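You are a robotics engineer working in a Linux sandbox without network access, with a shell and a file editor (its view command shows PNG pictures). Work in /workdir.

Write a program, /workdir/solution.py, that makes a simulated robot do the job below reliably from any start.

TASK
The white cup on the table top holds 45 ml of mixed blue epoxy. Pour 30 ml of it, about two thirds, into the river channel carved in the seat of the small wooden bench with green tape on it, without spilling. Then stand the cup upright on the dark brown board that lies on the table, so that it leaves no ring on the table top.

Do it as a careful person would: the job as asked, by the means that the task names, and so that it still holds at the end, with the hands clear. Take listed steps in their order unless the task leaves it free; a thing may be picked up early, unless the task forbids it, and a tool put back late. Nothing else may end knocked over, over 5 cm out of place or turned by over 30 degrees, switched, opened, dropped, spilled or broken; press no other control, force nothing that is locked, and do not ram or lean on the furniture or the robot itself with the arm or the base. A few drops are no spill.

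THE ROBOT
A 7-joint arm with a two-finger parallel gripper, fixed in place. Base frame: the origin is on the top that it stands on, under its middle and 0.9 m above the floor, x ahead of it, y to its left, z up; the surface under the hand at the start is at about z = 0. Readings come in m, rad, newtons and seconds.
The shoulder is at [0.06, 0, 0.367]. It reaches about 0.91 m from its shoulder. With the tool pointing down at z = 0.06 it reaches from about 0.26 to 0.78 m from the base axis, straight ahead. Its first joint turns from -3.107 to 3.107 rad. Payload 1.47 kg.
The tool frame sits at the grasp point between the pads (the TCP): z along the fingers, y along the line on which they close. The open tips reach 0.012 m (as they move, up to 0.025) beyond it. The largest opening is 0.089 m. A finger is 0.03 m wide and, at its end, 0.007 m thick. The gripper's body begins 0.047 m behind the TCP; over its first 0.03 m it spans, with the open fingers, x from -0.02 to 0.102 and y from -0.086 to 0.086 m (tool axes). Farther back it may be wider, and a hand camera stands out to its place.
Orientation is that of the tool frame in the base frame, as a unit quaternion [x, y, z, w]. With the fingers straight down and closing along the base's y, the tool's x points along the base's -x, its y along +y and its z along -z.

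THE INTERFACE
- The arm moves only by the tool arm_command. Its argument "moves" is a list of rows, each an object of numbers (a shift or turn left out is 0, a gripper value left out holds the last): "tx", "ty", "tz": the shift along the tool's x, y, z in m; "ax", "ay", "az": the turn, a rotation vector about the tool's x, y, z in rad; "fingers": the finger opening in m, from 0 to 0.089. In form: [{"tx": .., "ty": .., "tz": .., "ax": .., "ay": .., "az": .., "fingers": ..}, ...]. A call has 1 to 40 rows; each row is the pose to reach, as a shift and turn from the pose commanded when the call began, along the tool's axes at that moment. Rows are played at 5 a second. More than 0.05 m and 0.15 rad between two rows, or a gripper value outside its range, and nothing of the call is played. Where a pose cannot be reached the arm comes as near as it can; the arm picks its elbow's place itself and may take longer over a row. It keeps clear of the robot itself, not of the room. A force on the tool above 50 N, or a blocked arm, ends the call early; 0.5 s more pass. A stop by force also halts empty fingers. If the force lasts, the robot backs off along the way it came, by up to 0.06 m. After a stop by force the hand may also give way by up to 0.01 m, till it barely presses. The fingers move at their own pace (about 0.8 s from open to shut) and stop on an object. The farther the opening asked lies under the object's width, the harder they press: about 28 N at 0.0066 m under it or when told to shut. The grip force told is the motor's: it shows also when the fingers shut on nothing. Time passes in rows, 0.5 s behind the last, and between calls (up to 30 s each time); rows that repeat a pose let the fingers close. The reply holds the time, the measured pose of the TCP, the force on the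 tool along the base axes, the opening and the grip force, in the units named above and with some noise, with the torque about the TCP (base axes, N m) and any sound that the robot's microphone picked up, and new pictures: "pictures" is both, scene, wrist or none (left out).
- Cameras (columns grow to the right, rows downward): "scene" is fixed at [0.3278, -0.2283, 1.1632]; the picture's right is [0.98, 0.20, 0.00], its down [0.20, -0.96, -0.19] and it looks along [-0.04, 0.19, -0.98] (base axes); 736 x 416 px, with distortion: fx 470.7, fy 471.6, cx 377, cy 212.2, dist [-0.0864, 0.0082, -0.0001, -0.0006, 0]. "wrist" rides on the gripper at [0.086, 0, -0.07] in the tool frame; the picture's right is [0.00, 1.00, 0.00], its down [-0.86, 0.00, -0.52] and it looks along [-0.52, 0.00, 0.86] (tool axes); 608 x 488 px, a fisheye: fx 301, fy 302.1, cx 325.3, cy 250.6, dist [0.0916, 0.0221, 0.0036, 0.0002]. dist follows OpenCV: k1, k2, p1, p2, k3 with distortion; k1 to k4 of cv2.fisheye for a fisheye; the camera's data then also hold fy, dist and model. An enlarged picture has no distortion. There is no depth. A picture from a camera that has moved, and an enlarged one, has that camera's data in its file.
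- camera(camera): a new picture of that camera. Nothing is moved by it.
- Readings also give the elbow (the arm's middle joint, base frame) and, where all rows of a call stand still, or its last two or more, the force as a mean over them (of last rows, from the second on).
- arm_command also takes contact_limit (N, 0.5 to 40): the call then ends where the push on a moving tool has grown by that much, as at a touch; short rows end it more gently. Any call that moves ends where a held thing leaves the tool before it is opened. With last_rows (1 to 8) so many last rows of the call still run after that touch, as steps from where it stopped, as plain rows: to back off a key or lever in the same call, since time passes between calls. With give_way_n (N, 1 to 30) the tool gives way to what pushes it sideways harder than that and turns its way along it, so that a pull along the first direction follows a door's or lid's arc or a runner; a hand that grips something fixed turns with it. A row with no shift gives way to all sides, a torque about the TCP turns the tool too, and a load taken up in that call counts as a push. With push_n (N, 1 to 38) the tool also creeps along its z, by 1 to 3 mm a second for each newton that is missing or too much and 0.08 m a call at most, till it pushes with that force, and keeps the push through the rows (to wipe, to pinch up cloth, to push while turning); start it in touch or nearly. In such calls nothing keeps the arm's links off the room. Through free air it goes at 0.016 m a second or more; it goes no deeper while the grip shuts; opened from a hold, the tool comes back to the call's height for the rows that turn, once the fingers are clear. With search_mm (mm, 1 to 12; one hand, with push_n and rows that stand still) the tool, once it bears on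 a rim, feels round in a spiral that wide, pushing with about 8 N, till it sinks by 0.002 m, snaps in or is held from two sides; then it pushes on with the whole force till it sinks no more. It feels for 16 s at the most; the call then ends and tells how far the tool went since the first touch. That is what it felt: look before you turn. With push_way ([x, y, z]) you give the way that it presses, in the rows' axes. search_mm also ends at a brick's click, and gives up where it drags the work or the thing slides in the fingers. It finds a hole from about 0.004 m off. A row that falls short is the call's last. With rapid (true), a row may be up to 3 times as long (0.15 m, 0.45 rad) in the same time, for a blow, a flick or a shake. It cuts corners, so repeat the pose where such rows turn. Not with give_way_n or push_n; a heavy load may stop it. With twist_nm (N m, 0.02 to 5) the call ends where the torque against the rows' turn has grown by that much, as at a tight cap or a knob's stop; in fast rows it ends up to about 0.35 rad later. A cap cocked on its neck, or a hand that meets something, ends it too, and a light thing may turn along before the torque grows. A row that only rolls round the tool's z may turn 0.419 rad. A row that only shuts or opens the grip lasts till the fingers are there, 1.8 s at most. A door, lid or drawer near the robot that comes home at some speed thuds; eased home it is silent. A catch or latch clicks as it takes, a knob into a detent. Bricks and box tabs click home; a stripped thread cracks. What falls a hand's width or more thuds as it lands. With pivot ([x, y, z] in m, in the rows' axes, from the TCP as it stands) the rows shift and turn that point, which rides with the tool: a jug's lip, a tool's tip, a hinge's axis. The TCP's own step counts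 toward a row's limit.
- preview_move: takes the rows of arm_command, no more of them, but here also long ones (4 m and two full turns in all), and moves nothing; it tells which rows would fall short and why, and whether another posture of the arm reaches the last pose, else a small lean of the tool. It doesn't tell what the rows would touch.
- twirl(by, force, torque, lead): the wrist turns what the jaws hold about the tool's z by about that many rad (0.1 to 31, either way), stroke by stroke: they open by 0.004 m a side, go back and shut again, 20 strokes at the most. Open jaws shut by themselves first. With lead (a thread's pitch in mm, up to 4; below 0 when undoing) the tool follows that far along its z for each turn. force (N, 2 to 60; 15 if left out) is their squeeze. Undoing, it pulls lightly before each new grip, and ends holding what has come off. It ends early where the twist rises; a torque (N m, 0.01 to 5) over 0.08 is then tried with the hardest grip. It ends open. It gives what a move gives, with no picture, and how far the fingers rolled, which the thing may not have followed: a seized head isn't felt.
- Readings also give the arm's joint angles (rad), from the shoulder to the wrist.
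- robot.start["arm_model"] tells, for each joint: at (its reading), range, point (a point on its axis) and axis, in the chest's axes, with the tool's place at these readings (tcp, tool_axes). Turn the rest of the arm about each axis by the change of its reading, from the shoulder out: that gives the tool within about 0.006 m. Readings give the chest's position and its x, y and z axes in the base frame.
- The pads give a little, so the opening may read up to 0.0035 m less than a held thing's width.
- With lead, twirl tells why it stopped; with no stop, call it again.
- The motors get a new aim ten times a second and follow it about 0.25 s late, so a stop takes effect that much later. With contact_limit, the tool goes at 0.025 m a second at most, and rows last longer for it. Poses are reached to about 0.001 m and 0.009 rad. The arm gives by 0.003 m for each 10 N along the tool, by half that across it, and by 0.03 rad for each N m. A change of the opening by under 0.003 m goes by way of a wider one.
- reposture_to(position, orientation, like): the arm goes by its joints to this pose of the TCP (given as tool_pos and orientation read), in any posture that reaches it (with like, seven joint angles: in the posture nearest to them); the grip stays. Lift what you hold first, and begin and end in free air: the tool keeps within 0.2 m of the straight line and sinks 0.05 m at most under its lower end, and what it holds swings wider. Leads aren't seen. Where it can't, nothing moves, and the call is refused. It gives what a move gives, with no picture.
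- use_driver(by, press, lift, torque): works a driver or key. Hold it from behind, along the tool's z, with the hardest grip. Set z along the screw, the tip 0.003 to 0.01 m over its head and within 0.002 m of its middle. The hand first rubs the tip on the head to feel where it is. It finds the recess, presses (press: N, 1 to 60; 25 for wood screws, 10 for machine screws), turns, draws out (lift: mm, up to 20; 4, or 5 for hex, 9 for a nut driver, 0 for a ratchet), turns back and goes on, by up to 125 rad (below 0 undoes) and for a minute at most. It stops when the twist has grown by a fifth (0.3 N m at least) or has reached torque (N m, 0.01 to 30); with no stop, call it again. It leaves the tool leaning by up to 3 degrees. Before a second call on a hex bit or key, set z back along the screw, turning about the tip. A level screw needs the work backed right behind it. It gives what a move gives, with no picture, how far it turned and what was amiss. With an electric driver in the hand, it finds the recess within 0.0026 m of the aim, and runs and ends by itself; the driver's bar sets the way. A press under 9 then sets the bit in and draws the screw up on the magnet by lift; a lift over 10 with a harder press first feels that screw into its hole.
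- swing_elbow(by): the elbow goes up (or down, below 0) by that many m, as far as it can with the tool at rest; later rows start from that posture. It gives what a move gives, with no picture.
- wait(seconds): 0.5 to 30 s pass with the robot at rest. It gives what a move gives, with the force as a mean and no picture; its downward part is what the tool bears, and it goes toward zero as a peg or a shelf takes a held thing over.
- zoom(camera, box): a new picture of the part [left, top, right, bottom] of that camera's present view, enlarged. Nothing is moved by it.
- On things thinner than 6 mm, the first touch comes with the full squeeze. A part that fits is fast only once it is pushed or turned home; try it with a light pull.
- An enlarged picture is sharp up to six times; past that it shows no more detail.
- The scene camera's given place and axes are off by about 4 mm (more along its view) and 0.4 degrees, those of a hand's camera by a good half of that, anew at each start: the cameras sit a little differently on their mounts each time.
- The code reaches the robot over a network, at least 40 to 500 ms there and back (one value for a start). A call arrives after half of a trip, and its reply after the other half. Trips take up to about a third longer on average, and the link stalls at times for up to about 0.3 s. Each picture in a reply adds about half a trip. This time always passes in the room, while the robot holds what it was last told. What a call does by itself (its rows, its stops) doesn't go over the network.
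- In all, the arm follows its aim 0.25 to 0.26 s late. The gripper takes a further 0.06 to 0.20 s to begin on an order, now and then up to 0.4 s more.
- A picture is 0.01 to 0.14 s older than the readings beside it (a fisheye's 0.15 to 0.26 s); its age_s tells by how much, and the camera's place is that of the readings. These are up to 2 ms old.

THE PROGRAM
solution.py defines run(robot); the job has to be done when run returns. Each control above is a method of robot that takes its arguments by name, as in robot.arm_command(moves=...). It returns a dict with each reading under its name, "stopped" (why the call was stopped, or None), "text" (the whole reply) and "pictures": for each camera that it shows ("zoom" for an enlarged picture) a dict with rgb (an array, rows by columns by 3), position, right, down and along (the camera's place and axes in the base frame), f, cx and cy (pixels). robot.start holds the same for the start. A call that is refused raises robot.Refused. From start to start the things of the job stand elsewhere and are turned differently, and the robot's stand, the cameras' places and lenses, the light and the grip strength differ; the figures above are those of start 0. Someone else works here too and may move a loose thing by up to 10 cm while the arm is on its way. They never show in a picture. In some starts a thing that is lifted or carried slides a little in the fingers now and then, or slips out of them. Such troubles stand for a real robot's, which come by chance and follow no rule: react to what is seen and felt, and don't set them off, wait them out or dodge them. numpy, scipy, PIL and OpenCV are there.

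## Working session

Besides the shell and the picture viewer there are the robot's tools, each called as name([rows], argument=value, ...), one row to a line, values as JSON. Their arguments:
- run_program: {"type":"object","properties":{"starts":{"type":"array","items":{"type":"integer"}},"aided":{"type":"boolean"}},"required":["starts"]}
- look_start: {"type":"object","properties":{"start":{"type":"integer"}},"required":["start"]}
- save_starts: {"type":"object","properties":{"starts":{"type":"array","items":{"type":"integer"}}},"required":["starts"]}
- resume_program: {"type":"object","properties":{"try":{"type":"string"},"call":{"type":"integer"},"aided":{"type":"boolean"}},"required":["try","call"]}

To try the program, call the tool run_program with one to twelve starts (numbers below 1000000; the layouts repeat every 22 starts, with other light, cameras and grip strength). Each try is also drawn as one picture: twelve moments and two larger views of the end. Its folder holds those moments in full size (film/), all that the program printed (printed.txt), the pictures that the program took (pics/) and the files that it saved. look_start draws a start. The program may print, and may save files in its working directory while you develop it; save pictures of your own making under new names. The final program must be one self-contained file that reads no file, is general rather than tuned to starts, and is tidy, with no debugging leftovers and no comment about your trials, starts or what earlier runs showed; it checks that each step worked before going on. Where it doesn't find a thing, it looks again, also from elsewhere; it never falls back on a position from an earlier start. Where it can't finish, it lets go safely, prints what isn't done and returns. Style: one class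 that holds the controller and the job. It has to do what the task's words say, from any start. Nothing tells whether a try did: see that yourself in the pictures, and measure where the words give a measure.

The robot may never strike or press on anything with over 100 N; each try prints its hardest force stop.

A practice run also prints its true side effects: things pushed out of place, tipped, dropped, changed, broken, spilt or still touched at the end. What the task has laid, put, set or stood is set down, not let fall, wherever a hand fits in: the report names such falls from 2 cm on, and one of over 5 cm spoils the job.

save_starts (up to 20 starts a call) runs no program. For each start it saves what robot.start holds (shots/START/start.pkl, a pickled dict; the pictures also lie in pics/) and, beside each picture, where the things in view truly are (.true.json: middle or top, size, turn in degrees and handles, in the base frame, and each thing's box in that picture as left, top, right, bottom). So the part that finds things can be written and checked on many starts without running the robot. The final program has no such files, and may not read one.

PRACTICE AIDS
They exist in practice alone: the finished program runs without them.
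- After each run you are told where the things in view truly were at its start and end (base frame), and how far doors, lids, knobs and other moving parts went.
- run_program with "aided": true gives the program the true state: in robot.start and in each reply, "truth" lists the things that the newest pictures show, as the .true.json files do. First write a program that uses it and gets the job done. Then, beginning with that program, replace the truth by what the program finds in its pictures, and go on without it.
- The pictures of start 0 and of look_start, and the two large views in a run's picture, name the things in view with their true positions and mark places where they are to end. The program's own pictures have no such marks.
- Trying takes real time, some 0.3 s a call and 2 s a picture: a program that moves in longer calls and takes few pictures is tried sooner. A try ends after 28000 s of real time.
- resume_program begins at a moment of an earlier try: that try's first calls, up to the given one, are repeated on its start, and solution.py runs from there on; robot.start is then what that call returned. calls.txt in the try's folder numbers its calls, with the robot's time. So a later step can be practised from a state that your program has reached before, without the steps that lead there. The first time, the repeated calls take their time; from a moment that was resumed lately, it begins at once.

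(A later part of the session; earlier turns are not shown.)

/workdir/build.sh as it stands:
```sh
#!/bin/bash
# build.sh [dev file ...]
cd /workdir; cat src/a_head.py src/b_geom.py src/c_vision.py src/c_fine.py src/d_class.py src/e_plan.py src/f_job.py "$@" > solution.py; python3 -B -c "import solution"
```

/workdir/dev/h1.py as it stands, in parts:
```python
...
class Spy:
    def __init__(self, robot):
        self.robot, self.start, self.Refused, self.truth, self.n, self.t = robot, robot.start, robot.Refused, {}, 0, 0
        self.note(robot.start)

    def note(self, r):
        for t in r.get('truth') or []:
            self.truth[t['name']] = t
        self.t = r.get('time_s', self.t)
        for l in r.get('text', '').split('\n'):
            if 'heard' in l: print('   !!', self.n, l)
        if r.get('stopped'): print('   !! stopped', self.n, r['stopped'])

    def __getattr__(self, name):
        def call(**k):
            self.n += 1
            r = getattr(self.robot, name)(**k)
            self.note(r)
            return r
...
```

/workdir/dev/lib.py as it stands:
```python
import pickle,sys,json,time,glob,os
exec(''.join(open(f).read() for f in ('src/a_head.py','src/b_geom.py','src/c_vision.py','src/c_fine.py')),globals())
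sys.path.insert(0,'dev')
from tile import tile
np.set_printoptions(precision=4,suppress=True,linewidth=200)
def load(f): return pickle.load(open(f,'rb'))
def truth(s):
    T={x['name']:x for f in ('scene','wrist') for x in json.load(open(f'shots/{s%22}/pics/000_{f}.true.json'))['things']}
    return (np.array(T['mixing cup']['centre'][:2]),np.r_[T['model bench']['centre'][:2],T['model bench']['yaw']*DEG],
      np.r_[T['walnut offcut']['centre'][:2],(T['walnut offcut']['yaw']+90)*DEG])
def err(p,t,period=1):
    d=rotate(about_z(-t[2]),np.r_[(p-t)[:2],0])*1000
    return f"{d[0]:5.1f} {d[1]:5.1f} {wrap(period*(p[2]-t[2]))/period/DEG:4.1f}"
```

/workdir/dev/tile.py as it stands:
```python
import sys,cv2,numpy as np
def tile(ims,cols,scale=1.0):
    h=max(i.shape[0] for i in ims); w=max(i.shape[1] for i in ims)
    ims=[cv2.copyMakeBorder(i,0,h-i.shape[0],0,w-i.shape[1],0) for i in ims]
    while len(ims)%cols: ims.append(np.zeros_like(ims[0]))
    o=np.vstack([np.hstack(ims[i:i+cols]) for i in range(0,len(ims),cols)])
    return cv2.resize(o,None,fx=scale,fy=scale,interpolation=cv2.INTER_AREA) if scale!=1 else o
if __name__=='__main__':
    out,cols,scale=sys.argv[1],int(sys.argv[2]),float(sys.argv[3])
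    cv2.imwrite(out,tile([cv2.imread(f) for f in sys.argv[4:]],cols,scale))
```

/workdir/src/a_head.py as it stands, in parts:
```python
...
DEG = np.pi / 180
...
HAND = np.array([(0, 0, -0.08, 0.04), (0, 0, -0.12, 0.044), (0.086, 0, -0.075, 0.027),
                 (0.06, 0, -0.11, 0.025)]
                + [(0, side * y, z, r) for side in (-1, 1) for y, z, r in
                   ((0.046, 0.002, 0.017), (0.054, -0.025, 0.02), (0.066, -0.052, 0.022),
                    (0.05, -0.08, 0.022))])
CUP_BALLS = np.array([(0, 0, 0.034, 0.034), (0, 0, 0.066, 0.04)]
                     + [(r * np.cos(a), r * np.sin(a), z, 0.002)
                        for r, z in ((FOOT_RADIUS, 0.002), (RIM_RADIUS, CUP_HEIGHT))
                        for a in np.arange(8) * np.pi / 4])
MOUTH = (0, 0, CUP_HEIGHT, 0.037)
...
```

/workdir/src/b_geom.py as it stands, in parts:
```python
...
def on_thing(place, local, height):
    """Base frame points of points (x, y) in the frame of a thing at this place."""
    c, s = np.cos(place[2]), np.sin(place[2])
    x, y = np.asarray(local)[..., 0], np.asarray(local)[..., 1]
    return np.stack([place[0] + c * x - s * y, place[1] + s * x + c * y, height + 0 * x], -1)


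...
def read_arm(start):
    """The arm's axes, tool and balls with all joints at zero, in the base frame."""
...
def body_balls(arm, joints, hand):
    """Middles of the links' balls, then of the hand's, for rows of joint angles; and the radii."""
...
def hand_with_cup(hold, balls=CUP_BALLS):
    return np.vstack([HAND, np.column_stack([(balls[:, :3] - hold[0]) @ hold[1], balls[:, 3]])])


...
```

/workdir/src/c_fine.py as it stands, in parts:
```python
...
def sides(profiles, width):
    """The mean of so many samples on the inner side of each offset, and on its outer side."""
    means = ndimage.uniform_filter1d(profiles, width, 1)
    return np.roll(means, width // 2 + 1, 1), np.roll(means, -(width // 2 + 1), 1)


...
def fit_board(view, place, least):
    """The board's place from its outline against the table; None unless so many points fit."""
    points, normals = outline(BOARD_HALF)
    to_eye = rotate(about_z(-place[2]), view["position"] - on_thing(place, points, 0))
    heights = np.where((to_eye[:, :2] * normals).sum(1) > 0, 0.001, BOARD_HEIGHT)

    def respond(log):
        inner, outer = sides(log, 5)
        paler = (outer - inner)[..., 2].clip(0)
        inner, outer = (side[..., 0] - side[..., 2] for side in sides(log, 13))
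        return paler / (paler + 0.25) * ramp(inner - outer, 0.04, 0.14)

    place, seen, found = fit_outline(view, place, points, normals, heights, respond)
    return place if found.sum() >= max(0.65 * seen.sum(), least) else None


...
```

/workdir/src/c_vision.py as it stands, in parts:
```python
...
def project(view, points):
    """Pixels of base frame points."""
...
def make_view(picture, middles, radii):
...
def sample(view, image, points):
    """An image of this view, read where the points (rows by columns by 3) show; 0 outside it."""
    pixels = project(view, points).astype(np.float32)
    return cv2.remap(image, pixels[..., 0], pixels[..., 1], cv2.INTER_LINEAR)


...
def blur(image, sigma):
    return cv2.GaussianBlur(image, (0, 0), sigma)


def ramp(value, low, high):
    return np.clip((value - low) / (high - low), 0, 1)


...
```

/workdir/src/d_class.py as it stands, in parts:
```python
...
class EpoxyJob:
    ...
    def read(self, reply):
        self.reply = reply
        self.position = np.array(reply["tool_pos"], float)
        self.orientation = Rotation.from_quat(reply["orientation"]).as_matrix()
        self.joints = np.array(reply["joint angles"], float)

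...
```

```bash
cd /workdir && cat > dev/t15.py <<'EOF'
exec(open('dev/lib.py').read())
def V(run,n):
    d=load(f'runs/{run}/v{n:03d}.pkl'); s=int(run.split('start')[1])
    arm=read_arm(load('shots/0/start.pkl'))
    hand=HAND if d['hold'] is None else hand_with_cup(d['hold'],np.vstack([CUP_BALLS,MOUTH]))
    m,r=body_balls(arm,d['q'][None],hand)
    return make_view(d['view'],m[0],r),d
def draw_board(v,place,least=14):
    rec={}
    global fit_outline
    orig=fit_outline
    def spy(view,place,points,normals,heights,respond):
        r=orig(view,place,points,normals,heights,respond); rec.update(r=r,points=points,heights=heights); return r
    fit_outline=spy; res=fit_board(v,place,least); fit_outline=orig
    im=(v['rgb'][:,:,::-1]*(0.6+0.4*v['clear'][...,None])).astype(np.uint8); p,seen,found=rec['r']
    for u,s,f in zip(project(v,on_thing(p,rec['points'],rec['heights'])),seen,found):
        cv2.circle(im,tuple(np.rint(u).astype(int)),2,(0,255,0) if f else (0,0,255) if s else (128,128,128),-1)
    print(res,seen.sum(),found.sum()); return im
if __name__=='__main__':
  ims=[]
  for run,n in (('015_start0',55),('015_start0',57),('015_start0',144),('015_start5',57),('015_start5',60),('015_start18',57)):
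    v,d=V(run,n); ims.append(draw_board(v,d['board']))
  cv2.imwrite('out/a.png',tile(ims,3,1))
EOF
python3 dev/t15.py
```

```text
None 0 0
None 33 18
None 38 19
[ 0.8027 -0.2793  1.905 ] 34 34
[ 0.8022 -0.2794  1.9016] 41 41
[ 0.9297 -0.4436  3.0535] 56 56
```

View /workdir/out/a.png

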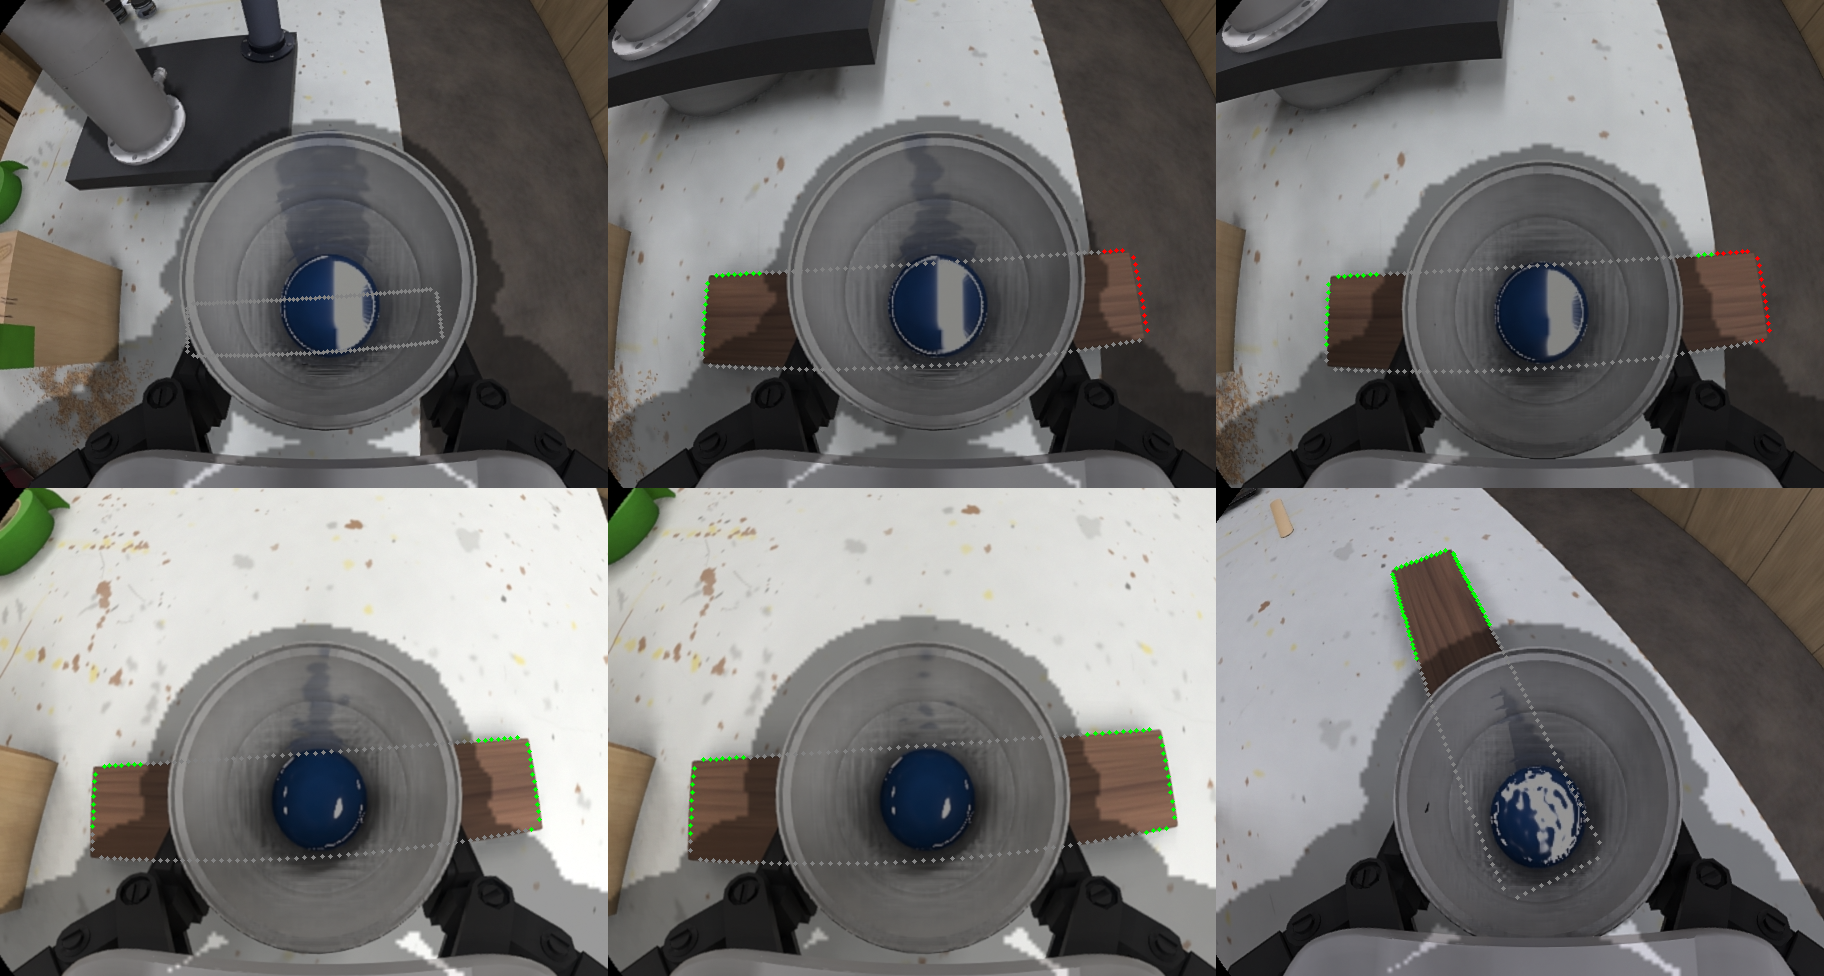

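```bash
cd /workdir && cat > dev/t16.py <<'EOF'
__name__='x'
exec(open('dev/t15.py').read())
for run,n in (('015_start0',57),('015_start0',144),('015_start5',57),('015_start18',57)):
    v,d=V(run,n); p=d['board']; t=d['truth']['walnut offcut']; p=np.r_[t['centre'][:2],(t['yaw']+90)*DEG]
    print(run,n)
    for loc in ((-0.165,0),(-0.19,0),(0.165,0),(0.19,0),(0.15,0.05),(0.15,-0.05),(-0.15,.05),(-.15,-.05)):
        l=sample(v,blur(v['log'],2),on_thing(p,np.array([[loc]]),0.019))[0,0]; print('  ',loc,np.round(np.exp(l)-8),round(l[0]-l[2],2))
EOF
python3 dev/t16.py; for r in runs/01[234]*; do echo $r; cat $r/printed.txt; done
```

```text
015_start0 57
   (-0.165, 0) [67. 49. 41.] 0.43
   (-0.19, 0) [153. 155. 156.] -0.02
   (0.165, 0) [102.  78.  66.] 0.39
   (0.19, 0) [72. 67. 63.] 0.12
   (0.15, 0.05) [71. 66. 62.] 0.12
   (0.15, -0.05) [70. 65. 63.] 0.1
   (-0.15, 0.05) [162. 164. 165.] -0.02
   (-0.15, -0.05) [126. 127. 127.] -0.01
015_start0 144
   (-0.165, 0) [69. 51. 42.] 0.43
   (-0.19, 0) [148. 150. 150.] -0.02
   (0.165, 0) [100.  77.  65.] 0.39
   (0.19, 0) [68. 63. 60.] 0.11
   (0.15, 0.05) [75. 69. 65.] 0.12
   (0.15, -0.05) [70. 65. 62.] 0.1
   (-0.15, 0.05) [157. 159. 160.] -0.02
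   (-0.15, -0.05) [126. 127. 127.] -0.01
015_start5 57
   (-0.165, 0) [128.  97.  82.] 0.41
   (-0.19, 0) [247. 247. 244.] 0.01
   (0.165, 0) [108.  79.  63.] 0.48
   (0.19, 0) [201. 200. 194.] 0.04
   (0.15, 0.05) [171. 170. 165.] 0.03
   (0.15, -0.05) [206. 205. 201.] 0.03
   (-0.15, 0.05) [227. 228. 225.] 0.01
   (-0.15, -0.05) [227. 227. 224.] 0.01
015_start18 57
   (-0.165, 0) [86. 66. 58.] 0.36
   (-0.19, 0) [164. 160. 163.] 0.0
   (0.165, 0) [63. 63. 69.] -0.08
   (0.19, 0) [126. 125. 129.] -0.03
   (0.15, 0.05) [113. 112. 117.] -0.04
   (0.15, -0.05) [143. 142. 147.] -0.03
   (-0.15, 0.05) [171. 173. 179.] -0.04
   (-0.15, -0.05) [167. 169. 175.] -0.04
runs/012_start3
62 None 41.8 0.0764 2.9 [-0.5, 0.7, -1.3] [ 0.4793 -0.0938  0.2662] [([0.48, -0.097, 0.262], 53)]
64 None 44.6 0.0764 3.3 [-0.1, 1.2, -0.5] [ 0.4799 -0.0957  0.2654] [([0.48, -0.099, 0.261], 55)]
66 None 47.5 0.0764 2.9 [-0.3, 0.1, -0.5] [ 0.4802 -0.0961  0.2636] [([0.48, -0.099, 0.259], 58)]
68 None 50.2 0.0764 3.6 [-0.3, 0.5, -0.7] [ 0.479  -0.0976  0.2626] [([0.479, -0.1, 0.258], 59)]
70 None 53.0 0.0764 3.2 [-0.1, 0.6, 0.1] [ 0.4792 -0.098   0.2616] [([0.48, -0.101, 0.257], 61)]
72 stopped in row 10: the held thing left the tool; the commanded pose is now the measured one 56.2 0.0747 0.1 [0.0, -0.1, -0.1] [ 0.4803 -0.0984  0.2603] [([0.484, -0.13, 0.234], 82)]
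runs/013_start3
time_s: 38.4
tool_pos: [0.482, -0.0994, 0.3199]
orientation: [0.679, -0.628, 0.28, 0.26]
ft_force: [0.2, 0.1, -0.8]
mean force: [-0.12, -0.05, -0.56]
torque: [0.0, 0.03, -0.02]
finger_gap: 0.0737
grip_force: 8.8
joint angles: [-1.405, -0.737, 1.368, 2.365, -0.077, 0.831, 1.484]
elbow: [0.0806, 0.1928, 0.5928]
joints allow a turn about the tool's z of: [2.443, -5.061]
chest position: [0.0, -0.0, 0.3671]
chest axes: [[1.0, 0.0, 0.0], [0.0, 1.0, 0.0], [0.0, 0.0, 1.0]]
15 None 40.7 0.0737 8.3 [0.1, 0.9, 0.1] [ 0.4804 -0.1013  0.2975] [([0.481, -0.103, 0.296], 15)]
30 None 43.1 0.0737 7.9 [0.8, 0.0, 0.4] [ 0.4793 -0.0949  0.2882] [([0.479, -0.096, 0.287], 30)]
45 None 45.5 0.0737 8.0 [-0.5, -1.1, -0.9] [ 0.4789 -0.0948  0.2757] [([0.479, -0.095, 0.274], 45)]
55 None 47.4 0.0737 7.9 [-0.1, -0.2, -0.8] [ 0.4804 -0.0923  0.2683] [([0.48, -0.093, 0.266], 55)]
62 None 49.4 0.0737 7.9 [-0.5, 0.4, -1.0] [ 0.479  -0.0952  0.2654] [([0.479, -0.095, 0.264], 62)]
64 None 52.0 0.0737 8.2 [0.8, 0.1, -0.6] [ 0.4804 -0.0961  0.265 ] [([0.481, -0.096, 0.263], 64)]
66 None 54.8 0.0737 7.4 [-0.5, -0.2, -0.4] [ 0.4789 -0.0956  0.2639] [([0.479, -0.095, 0.262], 66)]
68 None 57.6 0.0737 7.8 [-0.2, -0.6, -0.4] [ 0.4793 -0.0977  0.2627] [([0.48, -0.098, 0.261], 68)]
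70 None 60.3 0.0737 8.3 [0.4, 0.9, -0.3] [ 0.4798 -0.0975  0.2615] [([0.48, -0.097, 0.26], 70)]
72 None 63.3 0.0737 7.8 [0.5, -0.5, -0.7] [ 0.4801 -0.099   0.2603] [([0.48, -0.099, 0.259], 72)]
74 None 65.9 0.0737 7.7 [0.3, -0.2, 0.0] [ 0.4798 -0.099   0.2603] [([0.48, -0.099, 0.258], 73)]
76 None 68.7 0.0737 7.7 [0.2, -0.7, -0.9] [ 0.4804 -0.102   0.2582] [([0.48, -0.102, 0.256], 76)]
78 None 71.5 0.0737 8.2 [-0.1, -0.2, 0.2] [ 0.4795 -0.101   0.2574] [([0.479, -0.101, 0.256], 78)]
80 None 74.0 0.0737 8.3 [-1.1, 0.4, -0.8] [ 0.4803 -0.1038  0.2546] [([0.48, -0.103, 0.253], 80)]
82 None 76.6 0.0737 7.7 [-0.4, 0.2, -1.2] [ 0.4798 -0.1047  0.2555] [([0.48, -0.104, 0.254], 82)]
runs/014_start1
0.074 0.076 5.8 1.16 False
0.072 0.0747 8.2 2.85 False
0.071 0.0735 8.3 3.1 False
0.07 0.0723 8.3 3.17 False
0.069 0.0716 7.7 1.21 False
0.068 0.0707 8.4 3.32 False
0.067 0.0688 9.0 3.15 True
runs/014_start3
0.074 0.0756 5.8 1.2 False
0.072 0.0745 8.8 3.51 False
0.071 0.0737 9.2 3.34 False
0.07 0.0727 9.9 1.59 False
0.069 0.0725 10.2 3.56 False
0.068 0.071 10.5 1.63 False
0.067 0.0703 10.6 1.5 False
0.066 0.0688 11.3 3.26 False
0.065 0.0684 12.2 4.11 False
0.063 0.0669 12.1 2.96 True
runs/014_start5
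0.074 0.077 6.1 2.52 False
0.072 0.0752 7.3 2.72 False
0.071 0.0741 7.7 2.49 False
0.07 0.0731 7.9 2.59 False
0.069 0.072 8.3 2.37 False
0.068 0.0714 8.4 2.94 False
0.067 0.0704 8.6 2.63 False
0.066 0.0699 8.6 2.42 True
runs/014_start9
0.074 0.0759 7.4 2.77 False
0.072 0.0734 7.1 2.6 False
0.071 0.0726 5.9 2.48 False
0.07 0.0717 6.2 2.58 False
0.069 0.0714 8.8 2.91 False
0.068 0.0701 8.8 4.36 True
```

```bash
cd /workdir && python3 - <<'EOF'
p='/workdir/src/c_fine.py'; s=open(p).read()
s=s.replace('''        inner, outer = (side[..., 0] - side[..., 2] for side in sides(log, 13))
        return paler / (paler + 0.25) * ramp(inner - outer, 0.04, 0.14)
''','''        inner, outer = sides(log[..., 0] - log[..., 2], 13)
        browner = (inner - outer).clip(0)
        return np.maximum(paler / (paler + 0.25), browner / (browner + 0.22)) * ramp(browner, 0.04, 0.14)
''')
s=s.replace('''"""The board's place from its outline against the table; None unless so many points fit."""''','''"""The board's place from its outline on the table or floor; None unless so many points fit."""''')
open(p,'w').write(s)
p='/workdir/dev/h1.py'; s=open(p).read()
s=s.replace("""        if r.get('stopped')""","""        if 'finger_gap' in r:
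            if self.log: self.log.write(f"{self.n} {self.t} {self.name} gap {r['finger_gap']} f {r['grip_force']} pos {r['tool_pos']} F {r['ft_force']} {[(t['centre'], t['tilt']) for t in r.get('truth') or [] if 'cup' in t['name']]}\\n"); self.log.flush()
            if 0.06 < r['finger_gap'] < self.gap - 0.00025 < 0.08: print('   !! slide', self.n, self.t, self.gap, r['finger_gap'], r['grip_force'])
            self.gap = r['finger_gap']
        if r.get('stopped')""")
s=s.replace("        self.note(robot.start)","        self.log, self.gap, self.name = open('log.txt', 'w'), 1, 'start'\n        self.note(robot.start)")
s=s.replace("            self.n += 1\n","            self.n += 1; self.name = name\n")
s=s.replace("print('   !! stopped', self.n, r['stopped'])","print('   !! stopped', self.n, r['stopped'][:60])")
open(p,'w').write(s)
EOF
python3 dev/t15.py
cat > dev/t11.py <<'EOF'
exec(open('dev/lib.py').read())
for s in [int(a) for a in sys.argv[1:]] or range(40):
    d=load(f'shots/{s}/start.pkl'); cup,bench,board=truth(s)
    arm=read_arm(d); m,r=body_balls(arm,np.array([d['joint angles']]),HAND)
    o=f'{s:2d}'; t=time.time()
    for c in ('scene','wrist'):
        v=make_view(d['pictures'][c],m[0],r)
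        for nm,spot,fit,tr,per in (('W',spot_board,fit_board,board,2),):
            p=spot(v)
            if p is None: o+=f' | {nm} none'; continue
            p=fit(v,p,70)
            o+=f' | {nm} '+('rejected' if p is None else err(p,tr,per))
    print(o,flush=True)
EOF
python3 dev/t11.py | paste - - ; ./build.sh dev/h1.py
```

```text
None 0 0
[0.3265 0.2526 1.6298] 33 33
[0.3256 0.2521 1.6332] 37 37
[ 0.803  -0.2802  1.905 ] 34 34
[ 0.8025 -0.2804  1.9016] 41 41
[ 0.9297 -0.4436  3.0535] 56 56
 0 | W none | W  -1.0   0.5  0.4	 1 | W  -0.2  -0.4  0.0 | W   2.8   0.9 -0.2
 2 | W  -3.6   6.6 -0.0 | W  -4.2  -1.9  0.3	 3 | W  -1.4   1.0 -0.2 | W  -1.7  -4.0 -0.2
 4 | W   6.1  -4.3 -0.6 | W  -1.9  -3.0 -0.8	 5 | W  -7.8   0.3  0.3 | W  -3.8   1.9 -0.2
 6 | W  -1.0   1.5  1.0 | W   1.5  -6.6  0.6	 7 | W   1.5   7.8  0.3 | W   2.5   0.3  0.3
 8 | W  -1.8   4.0  0.0 | W   3.1  -1.4  0.0	 9 | W  11.5   7.5 -0.0 | W   3.9   1.4 -0.0
10 | W  -0.3   1.1 -0.2 | W   4.2  -1.9 -0.2	11 | W  -0.3   7.8 -0.5 | W   2.4  -2.7 -0.5
12 | W  -1.3   0.3 -0.5 | W   0.9   1.7  0.0	13 | W  -3.2  -1.6  0.3 | W  -4.3  -3.3 -0.2
14 | W  -1.8   0.4 -0.4 | W rejected	15 | W   0.8   0.8  0.6 | W none
16 | W   1.0   2.5  0.2 | W   4.0   4.5  0.4	17 | W  -1.4  -4.9  0.0 | W   2.1   2.2 -0.1
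18 | W -11.8   5.5 -0.2 | W   8.3   6.2 -0.4	19 | W   2.4  -8.1 -0.2 | W  -0.5  -0.8 -0.4
20 | W  -0.7  -2.2  0.4 | W  -5.6   0.9 -0.5	21 | W  -2.1   0.9  0.4 | W none
22 | W  -8.0   2.4  0.8 | W none	23 | W   6.3  -1.1  0.0 | W   0.3  -1.4  0.0
24 | W  -5.7   2.6 -0.4 | W  -2.5  -4.6 -0.4	25 | W  -2.8  -1.9 -0.2 | W   1.8   2.4 -0.2
26 | W  -3.9  -3.2 -0.6 | W rejected	27 | W  -1.7   8.4 -0.2 | W none
28 | W   9.6  -9.0  0.4 | W  11.0   6.6  0.8	29 | W -10.0  -1.6 -0.2 | W  -3.3   1.3  0.1
30 | W  -0.2   2.0  0.4 | W   3.6  -3.9  0.0	31 | W   5.4  -1.7 -0.2 | W   5.4   2.3  0.3
32 | W   2.6  -1.1  0.3 | W   1.7  -1.9 -0.2	33 | W  -5.6  -5.1 -0.5 | W   8.0   5.2 -0.3
34 | W  -0.6   2.6  0.4 | W  -2.0   3.0  0.0	35 | W  -1.4  13.3 -0.0 | W   0.6  -5.8 -0.0
36 | W  -2.5  -1.2 -0.8 | W  -1.4  -2.6 -0.8	37 | W -10.0  15.9  1.0 | W  -1.4   0.0  0.6
38 | W   5.0   2.5  0.6 | W   1.0   2.5  0.2	39 | W   3.2  -0.3 -0.3 | W  -1.8   0.1  0.0
```

run_program(starts=[0,1,2,3,4,6,7,8,9,10,11,12], aided=true)

```text
start 0: the program ran to its end; ended at 177 s after 85 calls; force stops 0; side effects: none; picture: runs/016_start0/film.png
truly, at the start (base frame, m): mixing cup middle [0.636, 0.121, 0.047], turned 14.0 degrees; model bench middle [0.336, -0.207, 0.1], turned 95.0 degrees; walnut offcut middle [0.325, 0.252, 0.01], turned 3.0 degrees; long tape strip middle [0.385, -0.142, 0.178], turned 95.0 degrees
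truly, at the end (base frame, m): mixing cup middle [0.356, -0.259, 0.244], turned 12.0 degrees; model bench middle [0.336, -0.207, 0.1], turned 95.0 degrees; walnut offcut middle [0.325, 0.252, 0.01], turned 3.0 degrees; short tape strip middle [0.412, -0.315, 0.183], turned 95.0 degrees; long tape strip middle [0.385, -0.142, 0.178], turned 95.0 degrees; wide tape roll middle [0.106, -0.435, 0.024], turned 180.0 degrees
truly, parts that move: rasp disc turns from 0 (shut) to 360 (open) degrees: 0 at the start, 0 to 0 on the way, 0 at the end; cam clamp lever turns from 0 (shut) to 90 (open) degrees: 0 at the start, 0 to 0 on the way, 0 at the end; grinder switch slides from 0 (shut) to 12 (open) mm: 0 at the start, 0 to 0 on the way, 0 at the end; tape tail turns from -8 (shut) to 120 (open) degrees: 0 at the start, 0 to 0 on the way, 0 at the end

[ 60  129.9] recovered | gap 0.0886 f 0.1 | cup [  15.    -4.3 -197. ] bench -1.3 -0.3 -0.4 board -7.0 -0.6 0.6
[ 62  129.9] look_round ('cup', 'bench', 'board') lost set() off [-0.2  0.  -0.1  0.2  0.2  0.2  0.2  0.2] | gap 0.0886 f 0.1 | cup [  15.    -6.2 -197. ] bench -1.3 -0.3 -0.4 board -6.5 -0.6 0.6
Trouble: found no way to take the cup.
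   at ['run:1310', 'take_cup:1116', 'go_above_cup:1395', 'go_above_cup:1111']
[ 65  139.5] recovered | gap 0.0886 f 0.1 | cup [  15.    -6.2 -197. ] bench -1.3 -0.3 -0.4 board -6.5 -0.6 0.6
[ 67  139.5] look_round ('cup', 'bench', 'board') lost set() off [-0.2  0.  -0.1  0.2  0.2  0.2  0.2  0.2  0.2] | gap 0.0886 f 0.1 | cup [  15.    -4.3 -197. ] bench -1.3 -0.3 -0.4 board -7.0 -0.6 0.6
Trouble: found no way to take the cup.
   at ['run:1310', 'take_cup:1116', 'go_above_cup:1395', 'go_above_cup:1111']
[ 70  149.3] recovered | gap 0.0886 f 0.0 | cup [  15.    -4.3 -197. ] bench -1.3 -0.3 -0.4 board -7.0 -0.6 0.6
[ 72  149.3] look_round ('cup', 'bench', 'board') lost set() off [-0.2  0.  -0.1  0.2  0.2  0.2  0.2  0.2  0.2  0.2] | gap 0.0886 f 0.0 | cup [  15.    -4.3 -197. ] bench -1.3 -0.3 -0.4 board -7.0 -0.6 0.6
Trouble: found no way to take the cup.
   at ['run:1310', 'take_cup:1116', 'go_above_cup:1395', 'go_above_cup:1111']
[ 75  159.6] recovered | gap 0.0886 f 0.2 | cup [  15.    -4.3 -197. ] bench -1.3 -0.3 -0.4 board -7.0 -0.6 0.6
[ 77  159.6] look_round ('cup', 'bench', 'board') lost set() off [-0.2  0.  -0.1  0.2  0.2  0.2  0.2  0.2  0.2  0.2  0.2] | gap 0.0886 f 0.2 | cup [  15.    -4.3 -197. ] bench -1.3 -0.3 -0.4 board -7.0 -0.6 0.6
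Trouble: found no way to take the cup.
   at ['run:1310', 'take_cup:1116', 'go_above_cup:1395', 'go_above_cup:1111']
[ 80  168.3] recovered | gap 0.0886 f 0.1 | cup [  15.    -4.3 -197. ] bench -1.3 -0.3 -0.4 board -7.0 -0.6 0.6
[ 82  168.3] look_round ('cup', 'bench', 'board') lost set() off [-0.2  0.  -0.1  0.2  0.2  0.2  0.2  0.2  0.2  0.2  0.2  0.2] | gap 0.0886 f 0.1 | cup [  15.    -4.3 -197. ] bench -1.3 -0.3 -0.4 board -7.0 -0.6 0.6
Trouble: found no way to take the cup.
   at ['run:1310', 'take_cup:1116', 'go_above_cup:1395', 'go_above_cup:1111']
[ 85  177.3] recovered | gap 0.0886 f 0.0 | cup [  15.    -4.3 -197. ] bench -1.3 -0.3 -0.4 board -7.0 -0.6 0.6
Not done: 30 ml were to be poured; about 0 ml were last seen gone.
Not done: the cup is not on the board.
[ 85  177.3] end | gap 0.0886 f 0.0 | cup [  15.    -4.3 -197. ] bench -1.3 -0.3 -0.4 board -7.0 -0.6 0.6

start 1: the program ran to its end; ended at 448 s after 230 calls; force stops 0; side effects: none; picture: runs/016_start1/film.png
truly, at the start (base frame, m): mixing cup middle [0.355, 0.043, 0.047], turned 173.0 degrees; model bench middle [0.414, -0.194, 0.1], turned -140.0 degrees; walnut offcut middle [0.558, 0.223, 0.01], turned -174.0 degrees
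truly, at the end (base frame, m): mixing cup middle [0.356, 0.041, 0.047], turned -119.0 degrees; model bench middle [0.414, -0.194, 0.1], turned -140.0 degrees; walnut offcut middle [0.558, 0.223, 0.01], turned -174.0 degrees; short tape strip middle [0.46, -0.066, 0.183], turned -140.0 degrees; long tape strip middle [0.322, -0.19, 0.178], turned -140.0 degrees
truly, parts that move: cam clamp lever turns from 0 (shut) to 90 (open) degrees: 0 at the start, 0 to 0 on the way, 0 at the end; rasp disc turns from 0 (shut) to 360 (open) degrees: 0 at the start, 0 to 0 on the way, 0 at the end
 60.3] up [ 0.862 -0.006 -0.507] | gap 0.0741 f 4.9 | held [-1.   2.2  1.4] tilt 0.3/1 bench 5.3 1.3 -1.3 board 0.3 -0.4 0.0
Trouble: the board does not show under the cup.
   at ['run:1313', 'stand_cup:1247']
[197  385.4] recovered | gap 0.0741 f 4.6 | held [-1.4  2.2  1.9] tilt 0.3/1 bench 5.3 1.3 -1.3 board 0.3 -0.4 0.0
[199  385.4] look_round ('board',) lost {'board'} off [ 0.2  0.1 -0.1] | gap 0.0741 f 4.6 | held [-1.4  2.2  0.9] tilt 0.3/1 bench 5.3 1.3 -1.3 board 0.3 -0.4 0.0
[202  389.7] look_round ('board',) lost set() off [ 0.2  0.1 -0.1] | gap 0.0741 f 5.5 | held [-2.7  2.   1.2] tilt 0.3/1 bench 5.3 1.3 -1.3 board -0.7 -0.4 0.0
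[205  394.1] look_round ('board',) lost set() off [ 0.2  0.1 -0.1] | gap 0.0741 f 5.5 | held [-0.8  2.2  1.1] tilt 0.2/1 bench 5.3 1.3 -1.3 board -0.7 -0.4 0.0
[208  398.4] gauge 17.55 bias 1.92 hold [-12.6   0.5  60.5] up [ 0.861 -0.006 -0.508] | gap 0.0741 f 5.1 | held [-0.9  2.9  1.2] tilt 0.1/1 bench 5.3 1.3 -1.3 board -0.7 -0.4 0.0
Trouble: the board does not show under the cup.
   at ['run:1313', 'stand_cup:1247']
[210  403.4] recovered | gap 0.0741 f 5.1 | held [-1.2  2.6  1. ] tilt 0.2/1 bench 5.3 1.3 -1.3 board -0.7 -0.4 0.0
[212  403.4] look_round ('board',) lost {'board'} off [ 0.2  0.1 -0.1] | gap 0.0741 f 5.1 | held [-1.2  2.6  2. ] tilt 0.2/1 bench 5.3 1.3 -1.3 board -0.7 -0.4 0.0
[215  408.0] look_round ('board',) lost set() off [ 0.2  0.1 -0.1] | gap 0.0741 f 4.9 | held [-2.7  1.9  0.9] tilt 0.0/1 bench 5.3 1.3 -1.3 board -0.2 -0.4 0.0
[218  412.5] look_round ('board',) lost set() off [ 0.2  0.1 -0.1] | gap 0.0741 f 4.9 | held [-1.5  2.4  1.2] tilt 0.1/1 bench 5.3 1.3 -1.3 board -0.2 -0.4 0.0
[221  417.2] gauge 17.62 bias 1.92 hold [-12.8   0.3  60.3] up [ 0.862 -0.006 -0.507] | gap 0.0741 f 4.8 | held [-0.9  3.2  1. ] tilt 0.3/1 bench 5.3 1.3 -1.3 board -0.2 -0.4 0.0
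   at ['let_go:1302', 'stand_cup:1247']
[223  422.2] recovered | gap 0.0741 f 5.0 | held [-1.2  2.4  1.8] tilt 0.2/1 bench 5.3 1.3 -1.3 board -0.2 -0.4 0.0
[224  425.4] set_down [ 0.3565  0.0442 -0.    ] | gap 0.0741 f 5.5 | held [-1.3  2.   2. ] tilt 0.2/1 bench 5.3 1.3 -1.3 board -0.2 -0.4 0.0
   !! stopped 227 stopped in row 10: the force on the tool changed by as much 
[229  445.2] down | gap 0.0881 f 0.1 | cup [ 0.5  3.2 -0. ] bench 5.3 1.3 -1.3 board -0.2 -0.4 0.0
Poured about 29 ml into the channel.
Not done: the cup is not on the board.
[230  448.0] end | gap 0.0881 f 0.1 | cup [ 0.5  3.2 -0. ] bench 5.3 1.3 -1.3 board -0.2 -0.4 0.0

start 2: the program ran to its end; ended at 147 s after 68 calls; force stops 0; side effects: none; picture: runs/016_start2/film.png
truly, at the start (base frame, m): mixing cup middle [0.536, -0.302, 0.047], turned 157.0 degrees; model bench middle [0.721, 0.171, 0.1], turned -109.0 degrees; walnut offcut middle [0.801, -0.317, 0.01], turned -41.0 degrees; rasp disc middle [0.233, -0.057, 0.101], turned to 0.0 degrees (shut 0.0, open 360.0)
truly, at the end (base frame, m): mixing cup middle [0.8, -0.317, 0.066], turned 69.0 degrees; model bench middle [0.721, 0.171, 0.1], turned -109.0 degrees; walnut offcut middle [0.801, -0.317, 0.01], turned -41.0 degrees
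truly, parts that move: rasp disc turns from 0 (shut) to 360 (open) degrees: 0 at the start, 0 to 0 on the way, 0 at the end; cam clamp lever turns from 0 (shut) to 90 (open) degrees: 0 at the start, 0 to 0 on the way, 0 at the end; tape tail turns from -8 (shut) to 120 (open) degrees: 0 at the start, 0 to 0 on the way, 0 at the end
lt 0.3/0 bench -0.1 -8.3 0.5 board -3.6 6.6 -0.0
[ 25   45.6] over cost 0.80 share 0.44 side 22 dq [-0.   -0.   -0.    0.    0.   -0.01 -0.  ] | gap 0.0745 f 6.0 | held [1.  1.1 0.7] tilt 0.3/0 bench -0.1 -8.3 0.5 board -3.6 6.6 -0.0
[ 27   45.6] gauge 47.18 bias 1.56 hold [-18.1   0.1  65.7] up [ 0.707  0.004 -0.707] | gap 0.0745 f 6.0 | held [1.2 1.5 0.5] tilt 0.3/0 bench -0.1 -8.3 0.5 board -3.6 6.6 -0.0
[ 29   53.5] aim True | gap 0.0745 f 6.6 | held [ 0.5  2.1 -0.6] tilt 44.6/45 bench -2.2 -0.3 0.7 board -3.6 6.6 -0.0
[ 32   67.2] tilt 76.0 | gap 0.0745 f 6.6 | held [ 0.3  1.1 -1.4] tilt 76.0/76 bench -2.2 -0.3 0.7 board -3.6 6.6 -0.0
[ 39   87.4] gauge 23.65 bias 1.56 hold [-17.8   0.3  65.5] up [ 0.702  0.002 -0.712] | gap 0.0745 f 6.6 | held [0.8 1.8 1. ] tilt 0.3/0 bench -2.2 -0.3 0.7 board -3.6 6.6 -0.0
[ 41   91.2] aim True | gap 0.0745 f 7.0 | held [ 0.6  1.4 -0.5] tilt 44.6/45 bench -7.2 0.1 -0.2 board -3.6 6.6 -0.0
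[ 43  100.6] tilt 78.2 | gap 0.0745 f 6.8 | held [ 1.2  0.7 -1.6] tilt 78.1/78 bench -7.2 0.1 -0.2 board -3.6 6.6 -0.0
[ 50  121.0] gauge 16.82 bias 1.56 hold [-17.8   0.2  65.7] up [ 0.702  0.001 -0.712] | gap 0.0745 f 6.7 | held [0.6 1.2 0.5] tilt 0.3/0 bench -7.2 0.1 -0.2 board -3.6 6.6 -0.0
[ 52  121.0] look_round ('board',) lost set() off [-4.1 -4.8 -5. ] | gap 0.0745 f 6.7 | held [0.6 1.2 0.5] tilt 0.3/0 bench -7.2 0.1 -0.2 board -3.6 6.6 -0.0
[ 55  128.2] look_round ('board',) lost set() off [-4.1 -4.8 -5. ] | gap 0.0745 f 6.1 | held [1.2 0.1 0.2] tilt 0.1/0 bench -7.2 0.1 -0.2 board -3.6 6.6 -0.0
[ 58  132.3] gauge 16.92 bias 1.56 hold [-16.9  -0.9  65.8] up [ 0.703  0.001 -0.711] | gap 0.0745 f 6.0 | held [ 1.5 -0.2  1.1] tilt 0.1/0 bench -7.2 0.1 -0.2 board -3.6 6.6 -0.0
[ 61  134.3] gauge 17.16 bias 1.56 hold [-16.9  -1.1  65.7] up [ 0.704  0.001 -0.71 ] | gap 0.0745 f 6.3 | held [0.9 0.6 0.8] tilt 0.2/0 bench -7.2 0.1 -0.2 board 1.4 -0.9 -0.2
[ 61  134.3] set_down [ 0.8016 -0.317   0.019 ] | gap 0.0745 f 6.3 | held [0.9 0.6 0.8] tilt 0.2/0 bench -7.2 0.1 -0.2 board 0.4 -0.4 -0.0
   !! stopped 63 stopped in row 11: the force on the tool changed by as much 
[ 65  144.0] down | gap 0.0885 f 0.1 | cup [-263.    16.2  -19. ] bench -7.2 0.1 -0.2 board 0.4 -0.4 -0.0
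[ 67  144.0] centre_cup | gap 0.0885 f 0.1 | cup [1.3 1.  0. ] bench -7.2 0.1 -0.2 board 0.4 -0.4 -0.0
Poured about 30 ml into the channel.
The cup stands on the board.
[ 68  147.1] end | gap 0.0885 f 0.2 | cup [1.3 1.  0. ] bench -7.2 0.1 -0.2 board 0.4 -0.4 -0.0

start 3: the program ran to its end; ended at 189 s after 79 calls; force stops 0; side effects: none; picture: runs/016_start3/film.png
truly, at the start (base frame, m): mixing cup middle [0.284, 0.103, 0.047], turned 27.0 degrees; model bench middle [0.49, -0.147, 0.1], turned 83.0 degrees; walnut offcut middle [0.592, 0.207, 0.01], turned -50.0 degrees; long tape strip middle [0.561, -0.095, 0.178], turned 83.0 degrees; short tape strip middle [0.541, -0.268, 0.183], turned 83.0 degrees
truly, at the end (base frame, m): mixing cup middle [0.587, 0.204, 0.066], turned 122.0 degrees; model bench middle [0.49, -0.147, 0.1], turned 83.0 degrees; walnut offcut middle [0.592, 0.207, 0.01], turned -50.0 degrees; long tape strip middle [0.561, -0.095, 0.178], turned 83.0 degrees
truly, parts that move: rasp disc turns from 0 (shut) to 360 (open) degrees: 0 at the start, 0 to 0 on the way, 0 at the end; grinder switch slides from 0 (shut) to 12 (open) mm: 0 at the start, 0 to 0 on the way, 0 at the end; cam clamp lever turns from 0 (shut) to 90 (open) degrees: 0 at the start, 0 to 0 on the way, 0 at the end
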